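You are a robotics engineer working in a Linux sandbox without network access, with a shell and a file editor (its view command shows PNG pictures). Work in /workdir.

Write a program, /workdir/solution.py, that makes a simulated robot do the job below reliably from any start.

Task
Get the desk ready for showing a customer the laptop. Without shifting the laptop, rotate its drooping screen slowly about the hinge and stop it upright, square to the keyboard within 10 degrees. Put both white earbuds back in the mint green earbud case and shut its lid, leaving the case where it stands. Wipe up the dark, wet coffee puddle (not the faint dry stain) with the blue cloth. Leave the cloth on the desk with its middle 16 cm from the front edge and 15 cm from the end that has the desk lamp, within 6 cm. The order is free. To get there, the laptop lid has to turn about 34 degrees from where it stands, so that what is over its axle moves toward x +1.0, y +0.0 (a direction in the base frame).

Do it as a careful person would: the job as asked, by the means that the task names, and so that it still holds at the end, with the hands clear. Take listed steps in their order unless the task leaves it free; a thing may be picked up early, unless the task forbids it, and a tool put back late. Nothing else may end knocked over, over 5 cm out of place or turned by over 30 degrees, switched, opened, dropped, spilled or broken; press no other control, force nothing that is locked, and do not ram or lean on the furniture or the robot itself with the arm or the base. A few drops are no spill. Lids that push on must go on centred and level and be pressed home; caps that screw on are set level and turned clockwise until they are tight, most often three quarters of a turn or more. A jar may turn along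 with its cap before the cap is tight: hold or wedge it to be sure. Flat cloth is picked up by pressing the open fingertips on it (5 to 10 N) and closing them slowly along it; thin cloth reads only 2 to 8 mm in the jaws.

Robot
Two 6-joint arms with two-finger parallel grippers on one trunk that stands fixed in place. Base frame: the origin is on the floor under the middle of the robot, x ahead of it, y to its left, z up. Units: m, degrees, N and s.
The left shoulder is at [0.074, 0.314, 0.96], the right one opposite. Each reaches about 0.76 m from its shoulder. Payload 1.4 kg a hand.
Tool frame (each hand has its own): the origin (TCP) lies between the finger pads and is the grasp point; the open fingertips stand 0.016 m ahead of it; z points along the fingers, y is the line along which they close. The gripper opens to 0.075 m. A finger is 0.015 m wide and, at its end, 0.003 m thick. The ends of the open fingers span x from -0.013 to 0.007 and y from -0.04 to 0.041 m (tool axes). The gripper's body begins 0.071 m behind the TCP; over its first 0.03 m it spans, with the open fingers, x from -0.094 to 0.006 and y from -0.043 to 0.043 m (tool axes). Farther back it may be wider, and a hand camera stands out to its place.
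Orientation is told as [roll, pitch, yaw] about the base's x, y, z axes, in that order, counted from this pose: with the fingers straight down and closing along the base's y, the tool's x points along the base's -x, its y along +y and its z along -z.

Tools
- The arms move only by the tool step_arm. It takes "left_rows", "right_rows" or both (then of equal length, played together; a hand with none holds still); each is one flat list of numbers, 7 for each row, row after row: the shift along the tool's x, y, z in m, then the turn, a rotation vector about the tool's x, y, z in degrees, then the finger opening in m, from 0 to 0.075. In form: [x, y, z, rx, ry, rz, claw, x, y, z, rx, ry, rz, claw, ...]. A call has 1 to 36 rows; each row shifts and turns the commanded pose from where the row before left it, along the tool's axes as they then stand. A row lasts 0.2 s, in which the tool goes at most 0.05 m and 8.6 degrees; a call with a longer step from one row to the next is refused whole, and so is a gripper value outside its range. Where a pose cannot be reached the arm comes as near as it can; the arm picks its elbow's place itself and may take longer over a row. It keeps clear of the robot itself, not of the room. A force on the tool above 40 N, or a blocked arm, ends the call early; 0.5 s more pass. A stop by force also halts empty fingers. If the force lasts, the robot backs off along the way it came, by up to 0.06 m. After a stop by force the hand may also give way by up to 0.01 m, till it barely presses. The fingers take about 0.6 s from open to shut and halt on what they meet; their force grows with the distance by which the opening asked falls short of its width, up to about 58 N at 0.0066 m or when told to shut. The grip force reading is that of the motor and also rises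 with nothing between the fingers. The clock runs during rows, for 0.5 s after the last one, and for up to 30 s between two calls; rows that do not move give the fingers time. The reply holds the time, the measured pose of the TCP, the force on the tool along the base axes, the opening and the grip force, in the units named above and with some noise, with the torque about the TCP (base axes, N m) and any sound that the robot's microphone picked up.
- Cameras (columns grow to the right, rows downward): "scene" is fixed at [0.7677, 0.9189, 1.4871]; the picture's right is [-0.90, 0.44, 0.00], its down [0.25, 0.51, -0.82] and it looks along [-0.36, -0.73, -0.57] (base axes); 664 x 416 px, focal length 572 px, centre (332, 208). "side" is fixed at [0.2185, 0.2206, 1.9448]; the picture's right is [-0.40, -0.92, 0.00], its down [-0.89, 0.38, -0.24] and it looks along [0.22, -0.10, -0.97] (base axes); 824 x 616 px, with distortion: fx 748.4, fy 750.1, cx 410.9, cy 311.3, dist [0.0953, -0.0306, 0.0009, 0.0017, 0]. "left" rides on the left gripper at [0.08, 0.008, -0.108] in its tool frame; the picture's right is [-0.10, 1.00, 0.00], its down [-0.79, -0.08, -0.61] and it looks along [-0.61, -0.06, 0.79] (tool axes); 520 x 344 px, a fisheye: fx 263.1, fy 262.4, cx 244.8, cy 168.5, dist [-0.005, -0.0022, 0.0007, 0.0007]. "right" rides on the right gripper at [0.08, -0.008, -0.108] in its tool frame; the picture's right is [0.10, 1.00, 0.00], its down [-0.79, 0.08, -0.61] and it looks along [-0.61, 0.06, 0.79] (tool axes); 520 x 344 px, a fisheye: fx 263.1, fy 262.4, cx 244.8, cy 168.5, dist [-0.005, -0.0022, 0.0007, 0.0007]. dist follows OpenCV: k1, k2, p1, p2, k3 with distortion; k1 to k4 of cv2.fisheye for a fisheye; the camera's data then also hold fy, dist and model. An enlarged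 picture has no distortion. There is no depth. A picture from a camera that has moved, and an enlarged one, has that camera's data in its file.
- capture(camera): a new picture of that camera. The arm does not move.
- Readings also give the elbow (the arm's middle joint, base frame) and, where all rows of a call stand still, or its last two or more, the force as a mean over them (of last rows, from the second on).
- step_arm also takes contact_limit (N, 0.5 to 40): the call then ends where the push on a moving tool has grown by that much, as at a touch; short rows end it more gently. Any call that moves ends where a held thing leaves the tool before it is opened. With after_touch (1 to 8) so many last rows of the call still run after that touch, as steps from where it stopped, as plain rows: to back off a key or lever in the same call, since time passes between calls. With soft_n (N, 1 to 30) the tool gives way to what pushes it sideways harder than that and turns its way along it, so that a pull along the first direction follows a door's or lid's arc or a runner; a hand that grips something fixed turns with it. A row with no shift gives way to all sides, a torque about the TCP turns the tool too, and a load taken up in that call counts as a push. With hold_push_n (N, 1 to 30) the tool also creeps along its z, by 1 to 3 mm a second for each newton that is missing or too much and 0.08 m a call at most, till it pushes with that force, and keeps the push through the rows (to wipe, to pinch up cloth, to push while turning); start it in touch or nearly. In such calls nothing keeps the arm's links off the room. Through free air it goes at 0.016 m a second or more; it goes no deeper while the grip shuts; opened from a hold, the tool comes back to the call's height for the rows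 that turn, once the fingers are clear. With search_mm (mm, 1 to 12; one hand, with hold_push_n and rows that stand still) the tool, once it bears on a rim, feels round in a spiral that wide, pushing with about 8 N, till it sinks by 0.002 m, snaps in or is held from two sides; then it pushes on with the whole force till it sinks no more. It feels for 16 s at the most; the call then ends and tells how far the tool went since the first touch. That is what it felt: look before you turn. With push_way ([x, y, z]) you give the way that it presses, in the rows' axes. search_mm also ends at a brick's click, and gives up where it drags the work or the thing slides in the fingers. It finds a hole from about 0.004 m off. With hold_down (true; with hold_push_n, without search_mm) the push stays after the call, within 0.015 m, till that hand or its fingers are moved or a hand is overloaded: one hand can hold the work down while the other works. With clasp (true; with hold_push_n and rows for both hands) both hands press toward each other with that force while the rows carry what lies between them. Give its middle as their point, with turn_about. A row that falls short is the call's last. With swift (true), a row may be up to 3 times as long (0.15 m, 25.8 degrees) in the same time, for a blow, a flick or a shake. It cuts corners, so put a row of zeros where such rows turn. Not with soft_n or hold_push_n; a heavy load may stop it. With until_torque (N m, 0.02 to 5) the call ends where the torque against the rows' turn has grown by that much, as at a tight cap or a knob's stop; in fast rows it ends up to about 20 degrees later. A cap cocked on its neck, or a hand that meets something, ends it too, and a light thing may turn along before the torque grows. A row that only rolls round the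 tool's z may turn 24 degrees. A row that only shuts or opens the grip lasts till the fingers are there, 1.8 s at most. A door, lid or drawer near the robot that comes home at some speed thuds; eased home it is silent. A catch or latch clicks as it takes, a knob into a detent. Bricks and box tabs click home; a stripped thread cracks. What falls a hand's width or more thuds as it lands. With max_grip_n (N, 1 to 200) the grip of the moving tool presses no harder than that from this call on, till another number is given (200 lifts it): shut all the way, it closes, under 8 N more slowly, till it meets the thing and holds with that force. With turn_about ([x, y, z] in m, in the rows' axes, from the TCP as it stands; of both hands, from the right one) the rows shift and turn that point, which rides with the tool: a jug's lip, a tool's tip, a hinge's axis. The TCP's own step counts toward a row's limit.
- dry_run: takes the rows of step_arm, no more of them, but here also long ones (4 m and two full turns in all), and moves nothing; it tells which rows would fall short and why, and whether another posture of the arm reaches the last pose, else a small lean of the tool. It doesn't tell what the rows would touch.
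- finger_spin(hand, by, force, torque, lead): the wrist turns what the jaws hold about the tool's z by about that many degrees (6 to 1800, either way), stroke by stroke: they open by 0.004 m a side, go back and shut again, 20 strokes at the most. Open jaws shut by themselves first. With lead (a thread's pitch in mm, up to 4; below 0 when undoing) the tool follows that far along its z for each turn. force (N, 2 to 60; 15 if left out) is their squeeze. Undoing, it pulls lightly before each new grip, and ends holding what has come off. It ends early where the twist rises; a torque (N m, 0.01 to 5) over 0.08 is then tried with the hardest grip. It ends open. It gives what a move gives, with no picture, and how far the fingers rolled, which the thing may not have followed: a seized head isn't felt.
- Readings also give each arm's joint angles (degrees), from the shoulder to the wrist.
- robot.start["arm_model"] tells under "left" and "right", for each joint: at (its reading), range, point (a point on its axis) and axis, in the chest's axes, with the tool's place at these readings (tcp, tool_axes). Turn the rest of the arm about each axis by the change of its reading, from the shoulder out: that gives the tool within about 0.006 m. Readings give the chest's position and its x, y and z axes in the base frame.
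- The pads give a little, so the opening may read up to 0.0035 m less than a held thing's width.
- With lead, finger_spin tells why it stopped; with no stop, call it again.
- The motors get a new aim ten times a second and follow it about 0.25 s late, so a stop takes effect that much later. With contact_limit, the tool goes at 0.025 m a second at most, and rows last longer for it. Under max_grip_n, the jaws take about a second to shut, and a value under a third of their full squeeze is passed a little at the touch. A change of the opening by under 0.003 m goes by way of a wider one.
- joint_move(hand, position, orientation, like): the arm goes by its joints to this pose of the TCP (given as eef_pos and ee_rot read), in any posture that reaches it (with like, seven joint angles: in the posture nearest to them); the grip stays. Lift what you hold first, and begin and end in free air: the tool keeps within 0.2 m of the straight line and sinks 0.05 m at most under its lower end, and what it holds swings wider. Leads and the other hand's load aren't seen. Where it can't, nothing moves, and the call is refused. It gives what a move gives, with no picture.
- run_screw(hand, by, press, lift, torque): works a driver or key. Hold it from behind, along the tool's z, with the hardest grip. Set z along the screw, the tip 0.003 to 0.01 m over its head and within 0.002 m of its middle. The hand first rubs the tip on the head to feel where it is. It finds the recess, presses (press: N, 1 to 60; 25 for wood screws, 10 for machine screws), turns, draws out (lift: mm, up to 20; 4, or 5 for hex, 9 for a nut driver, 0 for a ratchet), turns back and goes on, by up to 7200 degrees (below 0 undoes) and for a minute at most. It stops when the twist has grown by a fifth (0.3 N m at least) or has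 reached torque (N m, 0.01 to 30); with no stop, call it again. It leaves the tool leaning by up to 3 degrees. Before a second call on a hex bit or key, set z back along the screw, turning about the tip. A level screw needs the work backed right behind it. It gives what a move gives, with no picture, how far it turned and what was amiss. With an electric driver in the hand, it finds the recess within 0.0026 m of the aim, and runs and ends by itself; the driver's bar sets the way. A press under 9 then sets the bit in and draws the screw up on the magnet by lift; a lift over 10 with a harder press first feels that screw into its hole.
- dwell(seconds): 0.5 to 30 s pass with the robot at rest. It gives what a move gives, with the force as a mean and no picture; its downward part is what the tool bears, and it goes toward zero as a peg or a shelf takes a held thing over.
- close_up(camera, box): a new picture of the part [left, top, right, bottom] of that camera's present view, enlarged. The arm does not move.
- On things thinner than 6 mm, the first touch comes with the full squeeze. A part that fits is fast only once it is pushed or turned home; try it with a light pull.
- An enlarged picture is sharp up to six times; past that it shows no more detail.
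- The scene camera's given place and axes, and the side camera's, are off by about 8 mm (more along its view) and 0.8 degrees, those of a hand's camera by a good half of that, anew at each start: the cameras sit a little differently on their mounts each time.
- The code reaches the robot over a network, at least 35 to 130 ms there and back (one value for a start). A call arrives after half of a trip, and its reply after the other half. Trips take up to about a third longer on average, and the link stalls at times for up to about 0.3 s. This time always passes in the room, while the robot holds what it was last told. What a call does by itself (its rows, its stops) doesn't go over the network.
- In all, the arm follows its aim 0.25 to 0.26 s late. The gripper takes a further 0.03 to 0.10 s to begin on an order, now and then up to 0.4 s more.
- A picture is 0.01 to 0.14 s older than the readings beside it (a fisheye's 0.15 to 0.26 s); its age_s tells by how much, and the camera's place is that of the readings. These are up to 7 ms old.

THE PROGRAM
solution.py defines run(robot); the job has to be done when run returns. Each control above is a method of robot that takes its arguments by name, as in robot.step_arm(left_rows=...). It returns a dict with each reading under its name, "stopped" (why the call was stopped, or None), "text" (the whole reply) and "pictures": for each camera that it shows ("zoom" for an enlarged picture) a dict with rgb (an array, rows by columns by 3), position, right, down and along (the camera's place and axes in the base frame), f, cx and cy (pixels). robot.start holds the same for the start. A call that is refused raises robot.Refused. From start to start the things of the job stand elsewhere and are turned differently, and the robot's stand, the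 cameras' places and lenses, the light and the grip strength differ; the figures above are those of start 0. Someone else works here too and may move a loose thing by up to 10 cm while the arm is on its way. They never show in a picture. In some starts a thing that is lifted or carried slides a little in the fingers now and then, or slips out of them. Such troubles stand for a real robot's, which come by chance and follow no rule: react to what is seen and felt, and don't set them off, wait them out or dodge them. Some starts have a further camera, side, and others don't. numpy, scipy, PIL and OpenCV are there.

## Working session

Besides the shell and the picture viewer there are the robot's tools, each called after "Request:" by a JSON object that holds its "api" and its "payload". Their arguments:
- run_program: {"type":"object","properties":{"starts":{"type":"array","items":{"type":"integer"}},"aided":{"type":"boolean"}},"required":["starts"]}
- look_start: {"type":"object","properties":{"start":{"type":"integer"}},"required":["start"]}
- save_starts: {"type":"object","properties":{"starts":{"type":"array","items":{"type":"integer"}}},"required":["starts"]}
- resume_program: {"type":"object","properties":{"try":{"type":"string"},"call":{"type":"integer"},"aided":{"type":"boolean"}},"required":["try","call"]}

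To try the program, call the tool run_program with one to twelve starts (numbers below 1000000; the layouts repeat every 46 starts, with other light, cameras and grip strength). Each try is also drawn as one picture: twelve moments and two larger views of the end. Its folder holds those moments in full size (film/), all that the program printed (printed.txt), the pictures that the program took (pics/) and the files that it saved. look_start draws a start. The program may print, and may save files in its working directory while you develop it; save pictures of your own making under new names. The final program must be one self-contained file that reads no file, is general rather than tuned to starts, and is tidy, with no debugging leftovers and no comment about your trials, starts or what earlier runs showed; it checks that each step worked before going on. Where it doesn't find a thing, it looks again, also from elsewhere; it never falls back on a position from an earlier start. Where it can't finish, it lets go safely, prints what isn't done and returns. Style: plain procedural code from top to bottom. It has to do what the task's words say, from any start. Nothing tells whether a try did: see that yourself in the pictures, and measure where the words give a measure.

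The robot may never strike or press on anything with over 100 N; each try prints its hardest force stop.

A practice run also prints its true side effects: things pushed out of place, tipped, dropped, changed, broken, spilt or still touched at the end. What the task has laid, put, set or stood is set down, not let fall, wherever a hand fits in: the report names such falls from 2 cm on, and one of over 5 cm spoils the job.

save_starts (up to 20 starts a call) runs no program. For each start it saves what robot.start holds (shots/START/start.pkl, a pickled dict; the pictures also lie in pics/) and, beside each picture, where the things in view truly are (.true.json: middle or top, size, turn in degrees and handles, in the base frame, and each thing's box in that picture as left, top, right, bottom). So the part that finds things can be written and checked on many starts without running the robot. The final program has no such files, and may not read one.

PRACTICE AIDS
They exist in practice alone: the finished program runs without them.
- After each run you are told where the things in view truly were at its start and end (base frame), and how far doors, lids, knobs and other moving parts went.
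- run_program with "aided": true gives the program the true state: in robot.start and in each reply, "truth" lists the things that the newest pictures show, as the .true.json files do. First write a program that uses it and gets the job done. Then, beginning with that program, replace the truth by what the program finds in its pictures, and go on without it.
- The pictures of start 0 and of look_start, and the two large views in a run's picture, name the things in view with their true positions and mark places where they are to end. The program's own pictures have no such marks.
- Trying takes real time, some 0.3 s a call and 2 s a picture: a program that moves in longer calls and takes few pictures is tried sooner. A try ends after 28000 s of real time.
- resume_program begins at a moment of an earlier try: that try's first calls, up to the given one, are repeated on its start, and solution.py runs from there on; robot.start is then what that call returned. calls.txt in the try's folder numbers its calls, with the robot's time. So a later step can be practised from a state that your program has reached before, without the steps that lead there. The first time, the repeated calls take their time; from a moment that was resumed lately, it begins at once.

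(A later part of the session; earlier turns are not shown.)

Request:
{"api": "run_program", "payload": {"starts": [9232,9235,9244,9206,9208,9209,9210,9211,9221,9239,9245,9242]}}

```text
start 9232: the program ran to its end; ended at 385 s after 171 calls; force stops 0; side effects: none; picture: runs/034_start9232/film.png
truly, at the start (base frame, m): laptop lid middle [0.505, 0.45, 0.844], turned to 55.9 degrees (shut 0.0, open 115.0); white earbud middle [0.456, 0.127, 0.755], turned 148.0 degrees; mint earbud case top [0.376, -0.017, 0.752], turned -141.0 degrees; white earbud middle [0.503, 0.193, 0.755], turned 94.0 degrees; mint earbud case lid middle [0.404, -0.052, 0.785], turned to 110.5 degrees (shut 0.0, open 125.0); folded blue wiping cloth middle [0.69, 0.015, 0.753], its own corners [[0.603, 0.079, 0.751], [0.603, 0.072, 0.753], [0.607, 0.074, 0.754], [0.611, 0.077, 0.756]], 27% lying open; desk front corner top [0.45, -0.05, 0.75], turned -90.0 degrees; laptop control key middle [0.452, 0.562, 0.765], slid to -0.0 (shut 0.0, open 0.001); laptop fn key middle [0.452, 0.545, 0.765], slid to -0.0 (shut 0.0, open 0.001); laptop sys key middle [0.452, 0.528, 0.765], slid to -0.0 (shut 0.0, open 0.001); laptop alt key middle [0.452, 0.512, 0.765], slid to -0.0 (shut 0.0, open 0.001); laptop shift key middle [0.469, 0.554, 0.765], slid to -0.0 (shut 0.0, open 0.001); laptop z key middle [0.469, 0.528, 0.765], slid to -0.0 (shut 0.0, open 0.001); laptop x key middle [0.469, 0.512, 0.765], slid to -0.0 (shut 0.0, open 0.001); laptop caps key middle [0.487, 0.558, 0.765], slid to -0.0 (shut 0.0, open 0.001); laptop c key middle [0.469, 0.496, 0.765], slid to -0.0 (shut 0.0, open 0.001)
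truly, at the end (base frame, m): laptop lid middle [0.561, 0.45, 0.859], turned to 92.7 degrees (shut 0.0, open 115.0); mint earbud case top [0.374, -0.015, 0.752], turned -142.0 degrees; mint earbud case lid middle [0.373, -0.014, 0.773], turned to 0.0 degrees (shut 0.0, open 125.0); folded blue wiping cloth middle [0.468, -0.163, 0.766], its own corners [[0.383, -0.12, 0.751], [0.405, -0.1, 0.751], [0.414, -0.082, 0.757], [0.409, -0.086, 0.761]], 17% lying open; desk front corner top [0.45, -0.05, 0.75], turned -90.0 degrees; laptop control key middle [0.452, 0.562, 0.765], slid to -0.0 (shut 0.0, open 0.001); laptop fn key middle [0.452, 0.545, 0.765], slid to -0.0 (shut 0.0, open 0.001); laptop sys key middle [0.452, 0.528, 0.765], slid to -0.0 (shut 0.0, open 0.001); laptop alt key middle [0.452, 0.512, 0.765], slid to -0.0 (shut 0.0, open 0.001); laptop space key middle [0.452, 0.462, 0.765], slid to -0.0 (shut 0.0, open 0.001); laptop shift key middle [0.469, 0.554, 0.765], slid to -0.0 (shut 0.0, open 0.001); laptop z key middle [0.469, 0.528, 0.765], slid to -0.0 (shut 0.0, open 0.001); laptop x key middle [0.47, 0.512, 0.765], slid to -0.0 (shut 0.0, open 0.001); laptop c key middle [0.47, 0.496, 0.765], slid to -0.0 (shut 0.0, open 0.001); laptop v key middle [0.47, 0.479, 0.765], slid to -0.0 (shut 0.0, open 0.001); laptop b key middle [0.47, 0.463, 0.765], slid to -0.0 (shut 0.0, open 0.001)
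truly, parts that move: laptop lid turns from 0 (shut) to 115 (open) degrees: 55.9 at the start, 55.9 to 92.7 on the way, 92.7 at the end; mint earbud case lid turns from 0 (shut) to 125 (open) degrees: 110.5 at the start, 0 to 110.6 on the way, 0 at the end; laptop control key slides from 0 (shut) to 1 (open) mm: -0 at the start, -0 to -0 on the way, -0 at the end; laptop fn key slides from 0 (shut) to 1 (open) mm: -0 at the start, -0 to -0 on the way, -0 at the end; laptop sys key slides from 0 (shut) to 1 (open) mm: -0 at the start, -0 to -0 on the way, -0 at the end; laptop alt key slides from 0 (shut) to 1 (open) mm: -0 at the start, -0 to -0 on the way, -0 at the end; laptop shift key slides from 0 (shut) to 1 (open) mm: -0 at the start, -0 to -0 on the way, -0 at the end; laptop z key slides from 0 (shut) to 1 (open) mm: -0 at the start, -0 to -0 on the way, -0 at the end

start 9235: the program ran to its end; ended at 314 s after 145 calls; force stops 0; side effects: none; picture: runs/034_start9235/film.png
truly, at the start (base frame, m): laptop lid middle [0.505, 0.35, 0.844], turned to 55.9 degrees (shut 0.0, open 115.0); white earbud middle [0.477, -0.012, 0.755], turned 77.0 degrees; mint earbud case top [0.371, -0.09, 0.752], turned -135.0 degrees; white earbud middle [0.499, 0.058, 0.755], turned -180.0 degrees; mint earbud case lid middle [0.402, -0.122, 0.785], turned to 110.5 degrees (shut 0.0, open 125.0); folded blue wiping cloth middle [0.69, -0.085, 0.753], its own corners [[0.603, -0.021, 0.751], [0.603, -0.028, 0.753], [0.607, -0.026, 0.754], [0.611, -0.023, 0.756]], 27% lying open; desk front corner top [0.45, -0.15, 0.75], turned -90.0 degrees; laptop control key middle [0.452, 0.462, 0.765], slid to -0.0 (shut 0.0, open 0.001); laptop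 fn key middle [0.452, 0.445, 0.765], slid to -0.0 (shut 0.0, open 0.001); laptop shift key middle [0.469, 0.454, 0.765], slid to -0.0 (shut 0.0, open 0.001); laptop sys key middle [0.452, 0.428, 0.765], slid to -0.0 (shut 0.0, open 0.001); laptop caps key middle [0.487, 0.458, 0.765], slid to -0.0 (shut 0.0, open 0.001); laptop alt key middle [0.452, 0.412, 0.765], slid to -0.0 (shut 0.0, open 0.001); laptop z key middle [0.469, 0.428, 0.765], slid to -0.0 (shut 0.0, open 0.001); mint earbud case middle [0.368, -0.087, 0.757], turned -135.0 degrees; laptop a key middle [0.487, 0.436, 0.765], slid to -0.0 (shut 0.0, open 0.001)
truly, at the end (base frame, m): laptop lid middle [0.561, 0.35, 0.859], turned to 92.6 degrees (shut 0.0, open 115.0); white earbud middle [0.369, -0.088, 0.758], turned 88.0 degrees; mint earbud case top [0.368, -0.085, 0.752], turned -136.0 degrees; white earbud middle [0.369, -0.077, 0.758], turned -85.0 degrees; mint earbud case lid middle [0.367, -0.084, 0.773], turned to 0.0 degrees (shut 0.0, open 125.0); folded blue wiping cloth middle [0.478, -0.288, 0.764], its own corners [[0.415, -0.318, 0.751], [0.413, -0.301, 0.751], [0.421, -0.298, 0.751], [0.423, -0.279, 0.751]], 15% lying open; desk front corner top [0.45, -0.15, 0.75], turned -90.0 degrees; laptop control key middle [0.452, 0.462, 0.765], slid to -0.0 (shut 0.0, open 0.001); laptop fn key middle [0.452, 0.445, 0.765], slid to -0.0 (shut 0.0, open 0.001); laptop sys key middle [0.452, 0.428, 0.765], slid to -0.0 (shut 0.0, open 0.001); laptop shift key middle [0.469, 0.454, 0.765], slid to -0.0 (shut 0.0, open 0.001); laptop alt key middle [0.452, 0.412, 0.765], slid to -0.0 (shut 0.0, open 0.001); laptop z key middle [0.469, 0.428, 0.765], slid to -0.0 (shut 0.0, open 0.001)
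truly, parts that move: laptop lid turns from 0 (shut) to 115 (open) degrees: 55.9 at the start, 55.9 to 92.6 on the way, 92.6 at the end; mint earbud case lid turns from 0 (shut) to 125 (open) degrees: 110.5 at the start, 0 to 111 on the way, 0 at the end; laptop control key slides from 0 (shut) to 1 (open) mm: -0 at the start, -0 to -0 on the way, -0 at the end; laptop fn key slides from 0 (shut) to 1 (open) mm: -0 at the start, -0 to -0 on the way, -0 at the end; laptop shift key slides from 0 (shut) to 1 (open) mm: -0 at the start, -0 to -0 on the way, -0 at the end; laptop sys key slides from 0 (shut) to 1 (open) mm: -0 at the start, -0 to -0 on the way, -0 at the end; laptop caps key slides from 0 (shut) to 1 (open) mm: -0 at the start, -0 to -0 on the way, -0 at the end; laptop alt key slides from 0 (shut) to 1 (open) mm: -0 at the start, -0 to -0 on the way, -0 at the end

start 9244: the program ran to its end; ended at 434 s after 187 calls; force stops 0; side effects: none; picture: runs/034_start9244/film.png
truly, at the start (base frame, m): laptop lid middle [0.505, 0.45, 0.844], turned to 55.9 degrees (shut 0.0, open 115.0); white earbud middle [0.493, 0.076, 0.755], turned -63.0 degrees; mint earbud case top [0.389, -0.049, 0.752], turned -27.0 degrees; white earbud middle [0.519, 0.125, 0.755], turned 90.0 degrees; mint earbud case lid middle [0.409, -0.009, 0.785], turned to 110.5 degrees (shut 0.0, open 125.0); folded blue wiping cloth middle [0.69, 0.015, 0.753], its own corners [[0.603, 0.079, 0.751], [0.603, 0.072, 0.753], [0.607, 0.074, 0.754], [0.611, 0.077, 0.756]], 27% lying open; desk front corner top [0.45, -0.05, 0.75], turned -90.0 degrees; laptop control key middle [0.452, 0.562, 0.765], slid to -0.0 (shut 0.0, open 0.001); laptop fn key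 middle [0.452, 0.545, 0.765], slid to -0.0 (shut 0.0, open 0.001); laptop sys key middle [0.452, 0.528, 0.765], slid to -0.0 (shut 0.0, open 0.001); laptop alt key middle [0.452, 0.512, 0.765], slid to -0.0 (shut 0.0, open 0.001); laptop shift key middle [0.469, 0.554, 0.765], slid to -0.0 (shut 0.0, open 0.001); laptop z key middle [0.469, 0.528, 0.765], slid to -0.0 (shut 0.0, open 0.001); laptop x key middle [0.469, 0.512, 0.765], slid to -0.0 (shut 0.0, open 0.001); laptop space key middle [0.452, 0.462, 0.765], slid to -0.0 (shut 0.0, open 0.001); laptop c key middle [0.469, 0.496, 0.765], slid to -0.0 (shut 0.0, open 0.001)
truly, at the end (base frame, m): laptop lid middle [0.557, 0.45, 0.859], turned to 90.2 degrees (shut 0.0, open 115.0); mint earbud case top [0.385, -0.053, 0.752], turned -28.0 degrees; mint earbud case lid middle [0.385, -0.054, 0.773], turned to 0.0 degrees (shut 0.0, open 125.0); folded blue wiping cloth middle [0.446, -0.178, 0.761], its own corners [[0.421, -0.074, 0.751], [0.417, -0.092, 0.751], [0.376, -0.131, 0.751], [0.384, -0.132, 0.752]], 27% lying open; desk front corner top [0.45, -0.05, 0.75], turned -90.0 degrees; laptop control key middle [0.452, 0.562, 0.765], slid to -0.0 (shut 0.0, open 0.001); laptop fn key middle [0.452, 0.545, 0.765], slid to -0.0 (shut 0.0, open 0.001); laptop sys key middle [0.452, 0.528, 0.765], slid to -0.0 (shut 0.0, open 0.001); laptop alt key middle [0.452, 0.512, 0.765], slid to -0.0 (shut 0.0, open 0.001); laptop space key middle [0.452, 0.462, 0.765], slid to -0.0 (shut 0.0, open 0.001); laptop shift key middle [0.469, 0.554, 0.765], slid to -0.0 (shut 0.0, open 0.001); laptop z key middle [0.469, 0.528, 0.765], slid to -0.0 (shut 0.0, open 0.001); laptop x key middle [0.47, 0.512, 0.765], slid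 to -0.0 (shut 0.0, open 0.001); laptop c key middle [0.47, 0.496, 0.765], slid to -0.0 (shut 0.0, open 0.001); laptop v key middle [0.47, 0.479, 0.765], slid to -0.0 (shut 0.0, open 0.001); laptop middle [0.464, 0.45, 0.758], turned -90.0 degrees
truly, parts that move: laptop lid turns from 0 (shut) to 115 (open) degrees: 55.9 at the start, 55.9 to 90.2 on the way, 90.2 at the end; mint earbud case lid turns from 0 (shut) to 125 (open) degrees: 110.5 at the start, 0 to 110.8 on the way, 0 at the end; laptop control key slides from 0 (shut) to 1 (open) mm: -0 at the start, -0 to -0 on the way, -0 at the end; laptop fn key slides from 0 (shut) to 1 (open) mm: -0 at the start, -0 to -0 on the way, -0 at the end; laptop sys key slides from 0 (shut) to 1 (open) mm: -0 at the start, -0 to -0 on the way, -0 at the end; laptop alt key slides from 0 (shut) to 1 (open) mm: -0 at the start, -0 to -0 on the way, -0 at the end; laptop shift key slides from 0 (shut) to 1 (open) mm: -0 at the start, -0 to -0 on the way, -0 at the end; laptop z key slides from 0 (shut) to 1 (open) mm: -0 at the start, -0 to -0 on the way, -0 at the end

start 9206: the program ran to its end; ended at 411 s after 182 calls; force stops 0; side effects: none; picture: runs/034_start9206/film.png
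truly, at the start (base frame, m): laptop lid middle [0.555, 0.4, 0.844], turned to 55.9 degrees (shut 0.0, open 115.0); white earbud middle [0.371, -0.024, 0.755], turned -9.0 degrees; mint earbud case top [0.508, -0.059, 0.752], turned 104.0 degrees; white earbud middle [0.634, 0.065, 0.755], turned 107.0 degrees; mint earbud case lid middle [0.465, -0.07, 0.785], turned to 110.5 degrees (shut 0.0, open 125.0); folded blue wiping cloth middle [0.74, -0.035, 0.753], its own corners [[0.653, 0.029, 0.751], [0.653, 0.022, 0.753], [0.657, 0.024, 0.754], [0.661, 0.027, 0.756]], 27% lying open; desk front corner top [0.5, -0.1, 0.75], turned -90.0 degrees; laptop control key middle [0.502, 0.512, 0.765], slid to -0.0 (shut 0.0, open 0.001); laptop fn key middle [0.502, 0.495, 0.765], slid to -0.0 (shut 0.0, open 0.001); laptop sys key middle [0.502, 0.478, 0.765], slid to -0.0 (shut 0.0, open 0.001); laptop alt key middle [0.502, 0.462, 0.765], slid to -0.0 (shut 0.0, open 0.001); laptop shift key middle [0.519, 0.504, 0.765], slid to -0.0 (shut 0.0, open 0.001); laptop z key middle [0.519, 0.478, 0.765], slid to -0.0 (shut 0.0, open 0.001); laptop x key middle [0.519, 0.462, 0.765], slid to -0.0 (shut 0.0, open 0.001); laptop caps key middle [0.537, 0.508, 0.765], slid to -0.0 (shut 0.0, open 0.001); laptop c key middle [0.519, 0.446, 0.765], slid to -0.0 (shut 0.0, open 0.001)
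truly, at the end (base frame, m): laptop lid middle [0.607, 0.4, 0.859], turned to 90.3 degrees (shut 0.0, open 115.0); white earbud middle [0.503, -0.06, 0.758], turned -141.0 degrees; mint earbud case top [0.511, -0.058, 0.752], turned 103.0 degrees; white earbud middle [0.522, -0.05, 0.758], turned 163.0 degrees; mint earbud case lid middle [0.513, -0.057, 0.773], turned to -0.0 degrees (shut 0.0, open 125.0); folded blue wiping cloth middle [0.516, -0.199, 0.762], its own corners [[0.442, -0.086, 0.751], [0.487, -0.049, 0.789], [0.465, -0.234, 0.751], [0.493, -0.246, 0.762]], 30% lying open; desk front corner top [0.5, -0.1, 0.75], turned -90.0 degrees; laptop control key middle [0.502, 0.512, 0.765], slid to -0.0 (shut 0.0, open 0.001); laptop fn key middle [0.502, 0.495, 0.765], slid to -0.0 (shut 0.0, open 0.001); laptop sys key middle [0.502, 0.478, 0.765], slid to -0.0 (shut 0.0, open 0.001); laptop alt key middle [0.502, 0.462, 0.765], slid to -0.0 (shut 0.0, open 0.001)
truly, parts that move: laptop lid turns from 0 (shut) to 115 (open) degrees: 55.9 at the start, 55.9 to 90.3 on the way, 90.3 at the end; mint earbud case lid turns from 0 (shut) to 125 (open) degrees: 110.5 at the start, 0 to 110.6 on the way, -0 at the end; laptop control key slides from 0 (shut) to 1 (open) mm: -0 at the start, -0 to -0 on the way, -0 at the end; laptop fn key slides from 0 (shut) to 1 (open) mm: -0 at the start, -0 to -0 on the way, -0 at the end; laptop sys key slides from 0 (shut) to 1 (open) mm: -0 at the start, -0 to -0 on the way, -0 at the end; laptop alt key slides from 0 (shut) to 1 (open) mm: -0 at the start, -0 to -0 on the way, -0 at the end; laptop shift key slides from 0 (shut) to 1 (open) mm: -0 at the start, -0 to -0 on the way, -0 at the end; laptop z key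 slides from 0 (shut) to 1 (open) mm: -0 at the start, -0 to -0 on the way, -0 at the end

start 9208: the program ran to its end; ended at 450 s after 193 calls; force stops 0; side effects: none; picture: runs/034_start9208/film.png
truly, at the start (base frame, m): laptop lid middle [0.505, 0.4, 0.844], turned to 55.9 degrees (shut 0.0, open 115.0); white earbud middle [0.404, -0.077, 0.755], turned -17.0 degrees; mint earbud case top [0.503, -0.025, 0.752], turned 105.0 degrees; white earbud middle [0.556, 0.109, 0.755], turned -62.0 degrees; mint earbud case lid middle [0.46, -0.037, 0.785], turned to 110.5 degrees (shut 0.0, open 125.0); folded blue wiping cloth middle [0.69, -0.035, 0.753], its own corners [[0.603, 0.029, 0.751], [0.603, 0.022, 0.753], [0.607, 0.024, 0.754], [0.611, 0.027, 0.756]], 27% lying open; desk front corner top [0.45, -0.1, 0.75], turned -90.0 degrees; laptop control key middle [0.452, 0.512, 0.765], slid to -0.0 (shut 0.0, open 0.001); laptop fn key middle [0.452, 0.495, 0.765], slid to -0.0 (shut 0.0, open 0.001); laptop sys key middle [0.452, 0.478, 0.765], slid to -0.0 (shut 0.0, open 0.001); laptop shift key middle [0.469, 0.504, 0.765], slid to -0.0 (shut 0.0, open 0.001); laptop alt key middle [0.452, 0.462, 0.765], slid to -0.0 (shut 0.0, open 0.001); laptop z key middle [0.469, 0.478, 0.765], slid to -0.0 (shut 0.0, open 0.001); laptop caps key middle [0.487, 0.508, 0.765], slid to -0.0 (shut 0.0, open 0.001); laptop x key middle [0.469, 0.462, 0.765], slid to -0.0 (shut 0.0, open 0.001); laptop a key middle [0.487, 0.486, 0.765], slid to -0.0 (shut 0.0, open 0.001)
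truly, at the end (base frame, m): laptop lid middle [0.555, 0.4, 0.859], turned to 89.2 degrees (shut 0.0, open 115.0); white earbud middle [0.509, -0.02, 0.758], turned 62.0 degrees; mint earbud case top [0.507, -0.022, 0.752], turned 105.0 degrees; white earbud middle [0.499, -0.029, 0.758], turned -137.0 degrees; mint earbud case lid middle [0.509, -0.022, 0.773], turned to -0.0 degrees (shut 0.0, open 125.0); folded blue wiping cloth middle [0.456, -0.197, 0.763], its own corners [[0.392, -0.161, 0.76], [0.394, -0.167, 0.763], [0.396, -0.162, 0.766], [0.402, -0.157, 0.769]], 14% lying open; desk front corner top [0.45, -0.1, 0.75], turned -90.0 degrees; laptop control key middle [0.452, 0.512, 0.765], slid to -0.0 (shut 0.0, open 0.001); laptop fn key middle [0.452, 0.495, 0.765], slid to -0.0 (shut 0.0, open 0.001); laptop sys key middle [0.452, 0.478, 0.765], slid to -0.0 (shut 0.0, open 0.001); laptop alt key middle [0.452, 0.462, 0.765], slid to -0.0 (shut 0.0, open 0.001); laptop shift key middle [0.469, 0.504, 0.765], slid to -0.0 (shut 0.0, open 0.001); laptop z key middle [0.469, 0.478, 0.765], slid to -0.0 (shut 0.0, open 0.001); laptop x key middle [0.47, 0.462, 0.765], slid to -0.0 (shut 0.0, open 0.001); laptop space key middle [0.452, 0.412, 0.765], slid to -0.0 (shut 0.0, open 0.001); laptop c key middle [0.47, 0.446, 0.765], slid to -0.0 (shut 0.0, open 0.001)
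truly, parts that move: laptop lid turns from 0 (shut) to 115 (open) degrees: 55.9 at the start, 55.9 to 89.2 on the way, 89.2 at the end; mint earbud case lid turns from 0 (shut) to 125 (open) degrees: 110.5 at the start, -0 to 111.1 on the way, -0 at the end; laptop control key slides from 0 (shut) to 1 (open) mm: -0 at the start, -0 to -0 on the way, -0 at the end; laptop fn key slides from 0 (shut) to 1 (open) mm: -0 at the start, -0 to -0 on the way, -0 at the end; laptop sys key slides from 0 (shut) to 1 (open) mm: -0 at the start, -0 to -0 on the way, -0 at the end; laptop shift key slides from 0 (shut) to 1 (open) mm: -0 at the start, -0 to -0 on the way, -0 at the end; laptop alt key slides from 0 (shut) to 1 (open) mm: -0 at the start, -0 to -0 on the way, -0 at the end; laptop z key slides from 0 (shut) to 1 (open) mm: -0 at the start, -0 to -0 on the way, -0 at the end

start 9209: the program ran to its end; ended at 347 s after 162 calls; force stops 0; side effects: none; picture: runs/034_start9209/film.png
truly, at the start (base frame, m): laptop lid middle [0.505, 0.4, 0.844], turned to 55.9 degrees (shut 0.0, open 115.0); white earbud middle [0.401, -0.01, 0.755], turned 163.0 degrees; mint earbud case top [0.439, -0.123, 0.752], turned -172.0 degrees; white earbud middle [0.444, 0.061, 0.755], turned 37.0 degrees; mint earbud case lid middle [0.445, -0.167, 0.785], turned to 110.5 degrees (shut 0.0, open 125.0); folded blue wiping cloth middle [0.69, -0.035, 0.753], its own corners [[0.603, 0.029, 0.751], [0.603, 0.022, 0.753], [0.607, 0.024, 0.754], [0.611, 0.027, 0.756]], 27% lying open; desk front corner top [0.45, -0.1, 0.75], turned -90.0 degrees; laptop control key middle [0.452, 0.512, 0.765], slid to -0.0 (shut 0.0, open 0.001); laptop fn key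 middle [0.452, 0.495, 0.765], slid to -0.0 (shut 0.0, open 0.001); laptop sys key middle [0.452, 0.478, 0.765], slid to -0.0 (shut 0.0, open 0.001); laptop shift key middle [0.469, 0.504, 0.765], slid to -0.0 (shut 0.0, open 0.001); laptop alt key middle [0.452, 0.462, 0.765], slid to -0.0 (shut 0.0, open 0.001); laptop z key middle [0.469, 0.478, 0.765], slid to -0.0 (shut 0.0, open 0.001); laptop caps key middle [0.487, 0.508, 0.765], slid to -0.0 (shut 0.0, open 0.001); laptop x key middle [0.469, 0.462, 0.765], slid to -0.0 (shut 0.0, open 0.001); mint earbud case middle [0.439, -0.119, 0.757], turned -172.0 degrees
truly, at the end (base frame, m): laptop lid middle [0.557, 0.4, 0.859], turned to 90.4 degrees (shut 0.0, open 115.0); white earbud middle [0.451, -0.12, 0.758], turned -139.0 degrees; mint earbud case top [0.445, -0.119, 0.752], turned -166.0 degrees; white earbud middle [0.437, -0.121, 0.758], turned 33.0 degrees; mint earbud case lid middle [0.445, -0.118, 0.773], turned to 0.0 degrees (shut 0.0, open 125.0); folded blue wiping cloth middle [0.452, -0.215, 0.766], its own corners [[0.388, -0.23, 0.751], [0.397, -0.213, 0.752], [0.393, -0.208, 0.751], [0.408, -0.203, 0.751]], 15% lying open; desk front corner top [0.45, -0.1, 0.75], turned -90.0 degrees; laptop control key middle [0.452, 0.512, 0.765], slid to -0.0 (shut 0.0, open 0.001); laptop fn key middle [0.452, 0.495, 0.765], slid to -0.0 (shut 0.0, open 0.001); laptop sys key middle [0.452, 0.478, 0.765], slid to -0.0 (shut 0.0, open 0.001); laptop alt key middle [0.452, 0.462, 0.765], slid to -0.0 (shut 0.0, open 0.001); laptop shift key middle [0.469, 0.504, 0.765], slid to -0.0 (shut 0.0, open 0.001); laptop z key middle [0.469, 0.478, 0.765], slid to -0.0 (shut 0.0, open 0.001); laptop x key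 middle [0.47, 0.462, 0.765], slid to -0.0 (shut 0.0, open 0.001); laptop space key middle [0.452, 0.412, 0.765], slid to -0.0 (shut 0.0, open 0.001); laptop c key middle [0.47, 0.446, 0.765], slid to -0.0 (shut 0.0, open 0.001)
truly, parts that move: laptop lid turns from 0 (shut) to 115 (open) degrees: 55.9 at the start, 55.9 to 90.4 on the way, 90.4 at the end; mint earbud case lid turns from 0 (shut) to 125 (open) degrees: 110.5 at the start, 0 to 111 on the way, 0 at the end; laptop control key slides from 0 (shut) to 1 (open) mm: -0 at the start, -0 to -0 on the way, -0 at the end; laptop fn key slides from 0 (shut) to 1 (open) mm: -0 at the start, -0 to -0 on the way, -0 at the end; laptop sys key slides from 0 (shut) to 1 (open) mm: -0 at the start, -0 to -0 on the way, -0 at the end; laptop shift key slides from 0 (shut) to 1 (open) mm: -0 at the start, -0 to -0 on the way, -0 at the end; laptop alt key slides from 0 (shut) to 1 (open) mm: -0 at the start, -0 to -0 on the way, -0 at the end; laptop z key slides from 0 (shut) to 1 (open) mm: -0 at the start, -0 to -0 on the way, -0 at the end

start 9210: the program ran to its end; ended at 356 s after 163 calls; force stops 0; side effects: none; picture: runs/034_start9210/film.png
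truly, at the start (base frame, m): laptop lid middle [0.505, 0.35, 0.844], turned to 55.9 degrees (shut 0.0, open 115.0); white earbud middle [0.487, -0.009, 0.755], turned 19.0 degrees; mint earbud case top [0.409, -0.063, 0.752], turned 132.0 degrees; white earbud middle [0.556, 0.015, 0.755], turned -66.0 degrees; mint earbud case lid middle [0.376, -0.093, 0.785], turned to 110.5 degrees (shut 0.0, open 125.0); folded blue wiping cloth middle [0.69, -0.085, 0.753], its own corners [[0.603, -0.021, 0.751], [0.603, -0.028, 0.753], [0.607, -0.026, 0.754], [0.611, -0.023, 0.756]], 27% lying open; desk front corner top [0.45, -0.15, 0.75], turned -90.0 degrees; laptop left arrow key middle [0.448, 0.277, 0.765], slid to -0.0 (shut 0.0, open 0.001); laptop menu key middle [0.452, 0.296, 0.765], slid to -0.0 (shut 0.0, open 0.001); laptop second alt key middle [0.452, 0.313, 0.765], slid to -0.0 (shut 0.0, open 0.001); laptop down arrow key middle [0.448, 0.258, 0.765], slid to -0.0 (shut 0.0, open 0.001); laptop right arrow key middle [0.448, 0.238, 0.765], slid to -0.0 (shut 0.0, open 0.001); laptop up arrow key middle [0.456, 0.258, 0.765], slid to -0.0 (shut 0.0, open 0.001); laptop space key middle [0.452, 0.362, 0.765], slid to -0.0 (shut 0.0, open 0.001); laptop full stop key middle [0.47, 0.298, 0.765], slid to -0.0 (shut 0.0, open 0.001); laptop slash key middle [0.47, 0.282, 0.765], slid to -0.0 (shut 0.0, open 0.001)
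truly, at the end (base frame, m): laptop lid middle [0.556, 0.35, 0.859], turned to 89.4 degrees (shut 0.0, open 115.0); white earbud middle [0.406, -0.065, 0.758], turned -12.0 degrees; mint earbud case top [0.415, -0.061, 0.752], turned 133.0 degrees; white earbud middle [0.433, -0.057, 0.758], turned -160.0 degrees; mint earbud case lid middle [0.416, -0.06, 0.773], turned to -0.0 degrees (shut 0.0, open 125.0); folded blue wiping cloth middle [0.477, -0.267, 0.762], its own corners [[0.399, -0.229, 0.755], [0.414, -0.221, 0.751], [0.419, -0.206, 0.751], [0.429, -0.194, 0.763]], 17% lying open; desk front corner top [0.45, -0.15, 0.75], turned -90.0 degrees; laptop control key middle [0.452, 0.462, 0.765], slid to -0.0 (shut 0.0, open 0.001); laptop fn key middle [0.452, 0.445, 0.765], slid to -0.0 (shut 0.0, open 0.001); laptop sys key middle [0.452, 0.428, 0.765], slid to -0.0 (shut 0.0, open 0.001); laptop alt key middle [0.452, 0.412, 0.765], slid to -0.0 (shut 0.0, open 0.001); laptop shift key middle [0.47, 0.454, 0.765], slid to -0.0 (shut 0.0, open 0.001); laptop z key middle [0.47, 0.428, 0.765], slid to -0.0 (shut 0.0, open 0.001); laptop x key middle [0.47, 0.412, 0.765], slid to -0.0 (shut 0.0, open 0.001); laptop caps key middle [0.487, 0.458, 0.765], slid to -0.0 (shut 0.0, open 0.001); laptop c key middle [0.47, 0.396, 0.765], slid to -0.0 (shut 0.0, open 0.001)
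truly, parts that move: laptop lid turns from 0 (shut) to 115 (open) degrees: 55.9 at the start, 55.9 to 89.4 on the way, 89.4 at the end; mint earbud case lid turns from 0 (shut) to 125 (open) degrees: 110.5 at the start, -0 to 111.3 on the way, -0 at the end; laptop left arrow key slides from 0 (shut) to 1 (open) mm: -0 at the start, -0 to -0 on the way, -0 at the end; laptop menu key slides from 0 (shut) to 1 (open) mm: -0 at the start, -0 to -0 on the way, -0 at the end; laptop second alt key slides from 0 (shut) to 1 (open) mm: -0 at the start, -0 to -0 on the way, -0 at the end; laptop down arrow key slides from 0 (shut) to 1 (open) mm: -0 at the start, -0 to -0 on the way, -0 at the end; laptop right arrow key slides from 0 (shut) to 1 (open) mm: -0 at the start, -0 to -0 on the way, -0 at the end; laptop up arrow key slides from 0 (shut) to 1 (open) mm: -0 at the start, -0 to -0 on the way, -0 at the end

start 9211: the program ran to its end; ended at 409 s after 197 calls; force stops 0; side effects: none; picture: runs/034_start9211/film.png
truly, at the start (base frame, m): laptop lid middle [0.455, 0.4, 0.844], turned to 55.9 degrees (shut 0.0, open 115.0); white earbud middle [0.327, -0.056, 0.755], turned -136.0 degrees; mint earbud case top [0.476, -0.095, 0.752], turned -24.0 degrees; white earbud middle [0.489, 0.081, 0.755], turned 149.0 degrees; mint earbud case lid middle [0.494, -0.054, 0.785], turned to 110.5 degrees (shut 0.0, open 125.0); folded blue wiping cloth middle [0.64, -0.035, 0.753], its own corners [[0.553, 0.029, 0.751], [0.553, 0.022, 0.753], [0.557, 0.024, 0.754], [0.561, 0.027, 0.756]], 27% lying open; desk front corner top [0.4, -0.1, 0.75], turned -90.0 degrees; laptop control key middle [0.402, 0.512, 0.765], slid to -0.0 (shut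 0.0, open 0.001); laptop fn key middle [0.402, 0.495, 0.765], slid to -0.0 (shut 0.0, open 0.001); laptop sys key middle [0.402, 0.478, 0.765], slid to -0.0 (shut 0.0, open 0.001); laptop shift key middle [0.419, 0.504, 0.765], slid to -0.0 (shut 0.0, open 0.001); laptop alt key middle [0.402, 0.462, 0.765], slid to -0.0 (shut 0.0, open 0.001); laptop z key middle [0.419, 0.478, 0.765], slid to -0.0 (shut 0.0, open 0.001); laptop caps key middle [0.437, 0.508, 0.765], slid to -0.0 (shut 0.0, open 0.001); laptop a key middle [0.437, 0.486, 0.765], slid to -0.0 (shut 0.0, open 0.001); laptop tab key middle [0.454, 0.511, 0.765], slid to -0.0 (shut 0.0, open 0.001)
truly, at the end (base frame, m): laptop lid middle [0.509, 0.4, 0.859], turned to 91.2 degrees (shut 0.0, open 115.0); white earbud middle [0.464, -0.096, 0.758], turned 113.0 degrees; mint earbud case top [0.474, -0.099, 0.752], turned -27.0 degrees; white earbud middle [0.476, -0.102, 0.758], turned 137.0 degrees; mint earbud case lid middle [0.473, -0.101, 0.773], turned to -0.0 degrees (shut 0.0, open 125.0); folded blue wiping cloth middle [0.436, -0.192, 0.765], its own corners [[0.394, -0.098, 0.752], [0.399, -0.053, 0.751], [0.355, -0.27, 0.752], [0.401, -0.259, 0.771]], 27% lying open; desk front corner top [0.4, -0.1, 0.75], turned -90.0 degrees; laptop control key middle [0.402, 0.512, 0.765], slid to -0.0 (shut 0.0, open 0.001); laptop fn key middle [0.402, 0.495, 0.765], slid to -0.0 (shut 0.0, open 0.001); laptop sys key middle [0.402, 0.478, 0.765], slid to -0.0 (shut 0.0, open 0.001); laptop alt key middle [0.402, 0.462, 0.765], slid to -0.0 (shut 0.0, open 0.001); laptop shift key middle [0.419, 0.504, 0.765], slid to -0.0 (shut 0.0, open 0.001); laptop z key middle [0.419, 0.478, 0.765], slid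 to -0.0 (shut 0.0, open 0.001); laptop x key middle [0.42, 0.462, 0.765], slid to -0.0 (shut 0.0, open 0.001); laptop space key middle [0.402, 0.412, 0.765], slid to -0.0 (shut 0.0, open 0.001); laptop c key middle [0.42, 0.446, 0.765], slid to -0.0 (shut 0.0, open 0.001)
truly, parts that move: laptop lid turns from 0 (shut) to 115 (open) degrees: 55.9 at the start, 55.9 to 91.2 on the way, 91.2 at the end; mint earbud case lid turns from 0 (shut) to 125 (open) degrees: 110.5 at the start, -0 to 111.2 on the way, -0 at the end; laptop control key slides from 0 (shut) to 1 (open) mm: -0 at the start, -0 to -0 on the way, -0 at the end; laptop fn key slides from 0 (shut) to 1 (open) mm: -0 at the start, -0 to -0 on the way, -0 at the end; laptop sys key slides from 0 (shut) to 1 (open) mm: -0 at the start, -0 to -0 on the way, -0 at the end; laptop shift key slides from 0 (shut) to 1 (open) mm: -0 at the start, -0 to -0 on the way, -0 at the end; laptop alt key slides from 0 (shut) to 1 (open) mm: -0 at the start, -0 to -0 on the way, -0 at the end; laptop z key slides from 0 (shut) to 1 (open) mm: -0 at the start, -0 to -0 on the way, -0 at the end

start 9221: the program ran to its end; ended at 379 s after 182 calls; force stops 0; side effects: none; picture: runs/034_start9221/film.png
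truly, at the start (base frame, m): laptop lid middle [0.505, 0.45, 0.844], turned to 55.9 degrees (shut 0.0, open 115.0); white earbud middle [0.476, 0.1, 0.755], turned 90.0 degrees; mint earbud case top [0.542, 0.045, 0.752], turned 51.0 degrees; white earbud middle [0.562, 0.17, 0.755], turned 68.0 degrees; mint earbud case lid middle [0.507, 0.073, 0.785], turned to 110.5 degrees (shut 0.0, open 125.0); folded blue wiping cloth middle [0.69, 0.015, 0.753], its own corners [[0.603, 0.079, 0.751], [0.603, 0.072, 0.753], [0.607, 0.074, 0.754], [0.611, 0.077, 0.756]], 27% lying open; desk front corner top [0.45, -0.05, 0.75], turned -90.0 degrees; laptop control key middle [0.452, 0.562, 0.765], slid to -0.0 (shut 0.0, open 0.001); laptop fn key middle [0.452, 0.545, 0.765], slid to -0.0 (shut 0.0, open 0.001); laptop sys key middle [0.452, 0.528, 0.765], slid to -0.0 (shut 0.0, open 0.001); laptop alt key middle [0.452, 0.512, 0.765], slid to -0.0 (shut 0.0, open 0.001); laptop shift key middle [0.469, 0.554, 0.765], slid to -0.0 (shut 0.0, open 0.001); laptop z key middle [0.469, 0.528, 0.765], slid to -0.0 (shut 0.0, open 0.001); laptop x key middle [0.469, 0.512, 0.765], slid to -0.0 (shut 0.0, open 0.001); laptop caps key middle [0.487, 0.558, 0.765], slid to -0.0 (shut 0.0, open 0.001); laptop c key middle [0.469, 0.496, 0.765], slid to -0.0 (shut 0.0, open 0.001)
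truly, at the end (base frame, m): laptop lid middle [0.558, 0.45, 0.859], turned to 90.6 degrees (shut 0.0, open 115.0); mint earbud case top [0.549, 0.039, 0.752], turned 53.0 degrees; mint earbud case lid middle [0.55, 0.038, 0.773], turned to -0.0 degrees (shut 0.0, open 125.0); folded blue wiping cloth middle [0.479, -0.161, 0.763], its own corners [[0.408, -0.099, 0.751], [0.408, -0.105, 0.755], [0.413, -0.101, 0.755], [0.418, -0.099, 0.756]], 14% lying open; desk front corner top [0.45, -0.05, 0.75], turned -90.0 degrees; laptop control key middle [0.452, 0.562, 0.765], slid to -0.0 (shut 0.0, open 0.001); laptop fn key middle [0.452, 0.545, 0.765], slid to -0.0 (shut 0.0, open 0.001); laptop sys key middle [0.452, 0.528, 0.765], slid to -0.0 (shut 0.0, open 0.001); laptop alt key middle [0.452, 0.512, 0.765], slid to -0.0 (shut 0.0, open 0.001); laptop space key middle [0.452, 0.462, 0.765], slid to -0.0 (shut 0.0, open 0.001); laptop shift key middle [0.469, 0.554, 0.765], slid to -0.0 (shut 0.0, open 0.001); laptop z key middle [0.469, 0.528, 0.765], slid to -0.0 (shut 0.0, open 0.001); laptop x key middle [0.47, 0.512, 0.765], slid to -0.0 (shut 0.0, open 0.001); laptop c key middle [0.47, 0.496, 0.765], slid to -0.0 (shut 0.0, open 0.001); laptop v key middle [0.47, 0.479, 0.765], slid to -0.0 (shut 0.0, open 0.001); laptop b key middle [0.47, 0.463, 0.765], slid to -0.0 (shut 0.0, open 0.001)
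truly, parts that move: laptop lid turns from 0 (shut) to 115 (open) degrees: 55.9 at the start, 55.9 to 90.6 on the way, 90.6 at the end; mint earbud case lid turns from 0 (shut) to 125 (open) degrees: 110.5 at the start, -0 to 111.2 on the way, -0 at the end; laptop control key slides from 0 (shut) to 1 (open) mm: -0 at the start, -0 to -0 on the way, -0 at the end; laptop fn key slides from 0 (shut) to 1 (open) mm: -0 at the start, -0 to -0 on the way, -0 at the end; laptop sys key slides from 0 (shut) to 1 (open) mm: -0 at the start, -0 to -0 on the way, -0 at the end; laptop alt key slides from 0 (shut) to 1 (open) mm: -0 at the start, -0 to -0 on the way, -0 at the end; laptop shift key slides from 0 (shut) to 1 (open) mm: -0 at the start, -0 to -0 on the way, -0 at the end; laptop z key slides from 0 (shut) to 1 (open) mm: -0 at the start, -0 to -0 on the way, -0 at the end

start 9239: the program ran to its end; ended at 376 s after 156 calls; force stops 0; side effects: none; picture: runs/034_start9239/film.png
truly, at the start (base frame, m): laptop lid middle [0.455, 0.4, 0.844], turned to 55.9 degrees (shut 0.0, open 115.0); white earbud middle [0.369, 0.018, 0.755], turned -141.0 degrees; mint earbud case top [0.412, -0.055, 0.752], turned 113.0 degrees; white earbud middle [0.48, 0.035, 0.755], turned -149.0 degrees; mint earbud case lid middle [0.371, -0.072, 0.785], turned to 110.5 degrees (shut 0.0, open 125.0); folded blue wiping cloth middle [0.64, -0.035, 0.753], its own corners [[0.553, 0.029, 0.751], [0.553, 0.022, 0.753], [0.557, 0.024, 0.754], [0.561, 0.027, 0.756]], 27% lying open; desk front corner top [0.4, -0.1, 0.75], turned -90.0 degrees; laptop control key middle [0.402, 0.512, 0.765], slid to -0.0 (shut 0.0, open 0.001); laptop fn key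 middle [0.402, 0.495, 0.765], slid to -0.0 (shut 0.0, open 0.001); laptop sys key middle [0.402, 0.478, 0.765], slid to -0.0 (shut 0.0, open 0.001); laptop shift key middle [0.419, 0.504, 0.765], slid to -0.0 (shut 0.0, open 0.001); laptop alt key middle [0.402, 0.462, 0.765], slid to -0.0 (shut 0.0, open 0.001); laptop z key middle [0.419, 0.478, 0.765], slid to -0.0 (shut 0.0, open 0.001); laptop caps key middle [0.437, 0.508, 0.765], slid to -0.0 (shut 0.0, open 0.001); laptop x key middle [0.419, 0.462, 0.765], slid to -0.0 (shut 0.0, open 0.001); laptop tab key middle [0.454, 0.511, 0.765], slid to -0.0 (shut 0.0, open 0.001)
truly, at the end (base frame, m): laptop lid middle [0.511, 0.4, 0.859], turned to 92.8 degrees (shut 0.0, open 115.0); white earbud middle [0.426, -0.047, 0.758], turned -180.0 degrees; mint earbud case top [0.418, -0.054, 0.752], turned 115.0 degrees; white earbud middle [0.409, -0.051, 0.758], turned -24.0 degrees; mint earbud case lid middle [0.419, -0.053, 0.773], turned to -0.0 degrees (shut 0.0, open 125.0); folded blue wiping cloth middle [0.414, -0.24, 0.763], its own corners [[0.347, -0.235, 0.751], [0.347, -0.242, 0.752], [0.35, -0.233, 0.753], [0.355, -0.227, 0.751]], 15% lying open; desk front corner top [0.4, -0.1, 0.75], turned -90.0 degrees; laptop control key middle [0.402, 0.512, 0.765], slid to -0.0 (shut 0.0, open 0.001); laptop fn key middle [0.402, 0.495, 0.765], slid to -0.0 (shut 0.0, open 0.001); laptop sys key middle [0.402, 0.478, 0.765], slid to -0.0 (shut 0.0, open 0.001); laptop alt key middle [0.402, 0.462, 0.765], slid to -0.0 (shut 0.0, open 0.001); laptop shift key middle [0.419, 0.504, 0.765], slid to -0.0 (shut 0.0, open 0.001); laptop z key middle [0.419, 0.478, 0.765], slid to -0.0 (shut 0.0, open 0.001);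 laptop x key middle [0.42, 0.462, 0.765], slid to -0.0 (shut 0.0, open 0.001); laptop caps key middle [0.437, 0.508, 0.765], slid to -0.0 (shut 0.0, open 0.001); laptop space key middle [0.402, 0.412, 0.765], slid to -0.0 (shut 0.0, open 0.001)
truly, parts that move: laptop lid turns from 0 (shut) to 115 (open) degrees: 55.9 at the start, 55.9 to 92.8 on the way, 92.8 at the end; mint earbud case lid turns from 0 (shut) to 125 (open) degrees: 110.5 at the start, -0 to 110.6 on the way, -0 at the end; laptop control key slides from 0 (shut) to 1 (open) mm: -0 at the start, -0 to -0 on the way, -0 at the end; laptop fn key slides from 0 (shut) to 1 (open) mm: -0 at the start, -0 to -0 on the way, -0 at the end; laptop sys key slides from 0 (shut) to 1 (open) mm: -0 at the start, -0 to -0 on the way, -0 at the end; laptop shift key slides from 0 (shut) to 1 (open) mm: -0 at the start, -0 to -0 on the way, -0 at the end; laptop alt key slides from 0 (shut) to 1 (open) mm: -0 at the start, -0 to -0 on the way, -0 at the end; laptop z key slides from 0 (shut) to 1 (open) mm: -0 at the start, -0 to -0 on the way, -0 at the end

start 9245: the program ran to its end; ended at 361 s after 169 calls; force stops 0; side effects: none; picture: runs/034_start9245/film.png
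truly, at the start (base frame, m): laptop lid middle [0.555, 0.4, 0.844], turned to 55.9 degrees (shut 0.0, open 115.0); white earbud middle [0.494, 0.056, 0.755], turned 93.0 degrees; mint earbud case top [0.516, -0.079, 0.752], turned -107.0 degrees; white earbud middle [0.586, 0.077, 0.755], turned 158.0 degrees; mint earbud case lid middle [0.559, -0.092, 0.785], turned to 110.5 degrees (shut 0.0, open 125.0); folded blue wiping cloth middle [0.74, -0.035, 0.753], its own corners [[0.653, 0.029, 0.751], [0.653, 0.022, 0.753], [0.657, 0.024, 0.754], [0.661, 0.027, 0.756]], 27% lying open; desk front corner top [0.5, -0.1, 0.75], turned -90.0 degrees; laptop control key middle [0.502, 0.512, 0.765], slid to -0.0 (shut 0.0, open 0.001); laptop fn key middle [0.502, 0.495, 0.765], slid to -0.0 (shut 0.0, open 0.001); laptop sys key middle [0.502, 0.478, 0.765], slid to -0.0 (shut 0.0, open 0.001); laptop alt key middle [0.502, 0.462, 0.765], slid to -0.0 (shut 0.0, open 0.001); laptop shift key middle [0.519, 0.504, 0.765], slid to -0.0 (shut 0.0, open 0.001); laptop z key middle [0.519, 0.478, 0.765], slid to -0.0 (shut 0.0, open 0.001); laptop x key middle [0.519, 0.462, 0.765], slid to -0.0 (shut 0.0, open 0.001); laptop caps key middle [0.537, 0.508, 0.765], slid to -0.0 (shut 0.0, open 0.001); laptop c key middle [0.519, 0.446, 0.765], slid to -0.0 (shut 0.0, open 0.001)
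truly, at the end (base frame, m): laptop lid middle [0.611, 0.4, 0.859], turned to 92.5 degrees (shut 0.0, open 115.0); white earbud middle [0.52, -0.088, 0.758], turned 72.0 degrees; mint earbud case top [0.514, -0.078, 0.752], turned -107.0 degrees; white earbud middle [0.512, -0.074, 0.758], turned -74.0 degrees; mint earbud case lid middle [0.512, -0.077, 0.773], turned to 0.0 degrees (shut 0.0, open 125.0); folded blue wiping cloth middle [0.511, -0.231, 0.763], its own corners [[0.531, -0.234, 0.751], [0.494, -0.208, 0.751], [0.481, -0.214, 0.751], [0.497, -0.2, 0.754]], 16% lying open; desk front corner top [0.5, -0.1, 0.75], turned -90.0 degrees; laptop control key middle [0.502, 0.512, 0.765], slid to -0.0 (shut 0.0, open 0.001); laptop fn key middle [0.502, 0.495, 0.765], slid to -0.0 (shut 0.0, open 0.001); laptop sys key middle [0.502, 0.478, 0.765], slid to -0.0 (shut 0.0, open 0.001)
truly, parts that move: laptop lid turns from 0 (shut) to 115 (open) degrees: 55.9 at the start, 55.9 to 92.5 on the way, 92.5 at the end; mint earbud case lid turns from 0 (shut) to 125 (open) degrees: 110.5 at the start, 0 to 110.6 on the way, 0 at the end; laptop control key slides from 0 (shut) to 1 (open) mm: -0 at the start, -0 to -0 on the way, -0 at the end; laptop fn key slides from 0 (shut) to 1 (open) mm: -0 at the start, -0 to -0 on the way, -0 at the end; laptop sys key slides from 0 (shut) to 1 (open) mm: -0 at the start, -0 to -0 on the way, -0 at the end; laptop alt key slides from 0 (shut) to 1 (open) mm: -0 at the start, -0 to -0 on the way, -0 at the end; laptop shift key slides from 0 (shut) to 1 (open) mm: -0 at the start, -0 to -0 on the way, -0 at the end; laptop z key slides from 0 (shut) to 1 (open) mm: -0 at the start, -0 to -0 on the way, -0 at the end

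start 9242: the program ran to its end; ended at 321 s after 135 calls; force stops 0; side effects: none; picture: runs/034_start9242/film.png
truly, at the start (base frame, m): laptop lid middle [0.569, -0.074, 0.844], turned to 55.9 degrees (shut 0.0, open 115.0); white earbud middle [0.204, -0.255, 0.755], turned -141.0 degrees; mint earbud case top [0.252, -0.321, 0.752], turned -51.0 degrees; white earbud middle [0.364, -0.253, 0.755], turned -59.0 degrees; mint earbud case lid middle [0.287, -0.293, 0.785], turned to 110.5 degrees (shut 0.0, open 125.0); folded blue wiping cloth middle [0.392, -0.513, 0.753], its own corners [[0.376, -0.406, 0.751], [0.371, -0.411, 0.753], [0.375, -0.413, 0.754], [0.38, -0.413, 0.756]], 27% lying open; desk front corner top [0.177, -0.389, 0.75], turned -135.0 degrees; marker pen middle [0.506, -0.308, 0.759], turned -129.0 degrees; mint earbud case middle [0.249, -0.323, 0.757], turned -51.0 degrees; laptop delete key middle [0.512, -0.177, 0.765], slid to -0.0 (shut 0.0, open 0.001); laptop backslash key middle [0.492, -0.151, 0.765], slid to -0.0 (shut 0.0, open 0.001); laptop backspace key middle [0.507, -0.16, 0.765], slid to -0.0 (shut 0.0, open 0.001); laptop function twelve key middle [0.524, -0.165, 0.765], slid to -0.0 (shut 0.0, open 0.001); laptop enter key middle [0.483, -0.135, 0.765], slid to -0.0 (shut 0.0, open 0.001); earbud case ring middle [0.215, -0.345, 0.752], turned to -0.0 degrees (shut 0.0, open 100.0); laptop right arrow key middle [0.45, -0.113, 0.765], slid to -0.0 (shut 0.0, open 0.001)
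truly, at the end (base frame, m): laptop lid middle [0.605, -0.11, 0.859], turned to 89.7 degrees (shut 0.0, open 115.0); white earbud middle [0.238, -0.324, 0.758], turned 50.0 degrees; mint earbud case top [0.25, -0.323, 0.752], turned -51.0 degrees; white earbud middle [0.26, -0.323, 0.758], turned -170.0 degrees; mint earbud case lid middle [0.249, -0.324, 0.773], turned to 0.0 degrees (shut 0.0, open 125.0); folded blue wiping cloth middle [0.097, -0.492, 0.768], its own corners [[0.089, -0.417, 0.751], [0.139, -0.439, 0.751], [0.147, -0.441, 0.753], [0.151, -0.444, 0.757]], 13% lying open; desk front corner top [0.177, -0.389, 0.75], turned -135.0 degrees; kitchen scale tare button middle [0.165, -0.659, 0.769], slid to -0.0 (shut 0.0, open 0.002); earbud case ring middle [0.213, -0.348, 0.752], turned to -0.0 degrees (shut 0.0, open 100.0); kitchen scale middle [0.262, -0.693, 0.759], turned -142.0 degrees; mint earbud case middle [0.247, -0.326, 0.757], turned -51.0 degrees
truly, parts that move: laptop lid turns from 0 (shut) to 115 (open) degrees: 55.9 at the start, 55.9 to 89.7 on the way, 89.7 at the end; mint earbud case lid turns from 0 (shut) to 125 (open) degrees: 110.5 at the start, 0 to 110.7 on the way, 0 at the end; laptop delete key slides from 0 (shut) to 1 (open) mm: -0 at the start, -0 to -0 on the way, -0 at the end; laptop backslash key slides from 0 (shut) to 1 (open) mm: -0 at the start, -0 to -0 on the way, -0 at the end; laptop backspace key slides from 0 (shut) to 1 (open) mm: -0 at the start, -0 to -0 on the way, -0 at the end; laptop function twelve key slides from 0 (shut) to 1 (open) mm: -0 at the start, -0 to -0 on the way, -0 at the end; laptop enter key slides from 0 (shut) to 1 (open) mm: -0 at the start, -0 to -0 on the way, -0 at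 the end; earbud case ring turns from 0 (shut) to 100 (open) degrees: -0 at the start, -0 to 0.8 on the way, -0 at the end
```

```bash
cd /workdir && for d in runs/034_*; do echo "== $d"; cat $d/printed.txt; grep -ciE "slip|thud|stopped" $d/calls.txt; done; cd dev; python3 fin.py 034 250; cat fin.py
```

```text
== runs/034_start9206
0
== runs/034_start9208
0
== runs/034_start9209
0
== runs/034_start9210
0
== runs/034_start9211
0
== runs/034_start9221
0
== runs/034_start9232
0
== runs/034_start9235
0
== runs/034_start9239
0
== runs/034_start9242
0
== runs/034_start9244
0
== runs/034_start9245
0
from off import *
import json
# fin.py RUNPREFIX [w] [starts]: for clean builds: case before shutting, case after, last zoom (puddle place)
ims=[]
for d in sorted(glob.glob(f'/workdir/runs/{sys.argv[1]}_start*')):
    n=d.split('start')[-1]
    if len(sys.argv)>3 and n not in sys.argv[3:]: continue
    z=sorted(glob.glob(d+'/pics/*_zoom.png'));hand=[f for f in z if json.load(open(f[:-3]+'json'))['position'][2]<1.25]
    for f in (hand[-3],hand[-1],z[-1]):
        im=cv2.imread(f)[:,:,::-1];h,w=im.shape[:2];im=im[:,(w-h)//2:(w+h)//2]
        ims.append(label(cv2.resize(im,(300,300),interpolation=cv2.INTER_AREA),n+' '+f.split('/')[-1][:3]))
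sheet(ims,6,w=int(sys.argv[2]) if len(sys.argv)>2 else 240)
```

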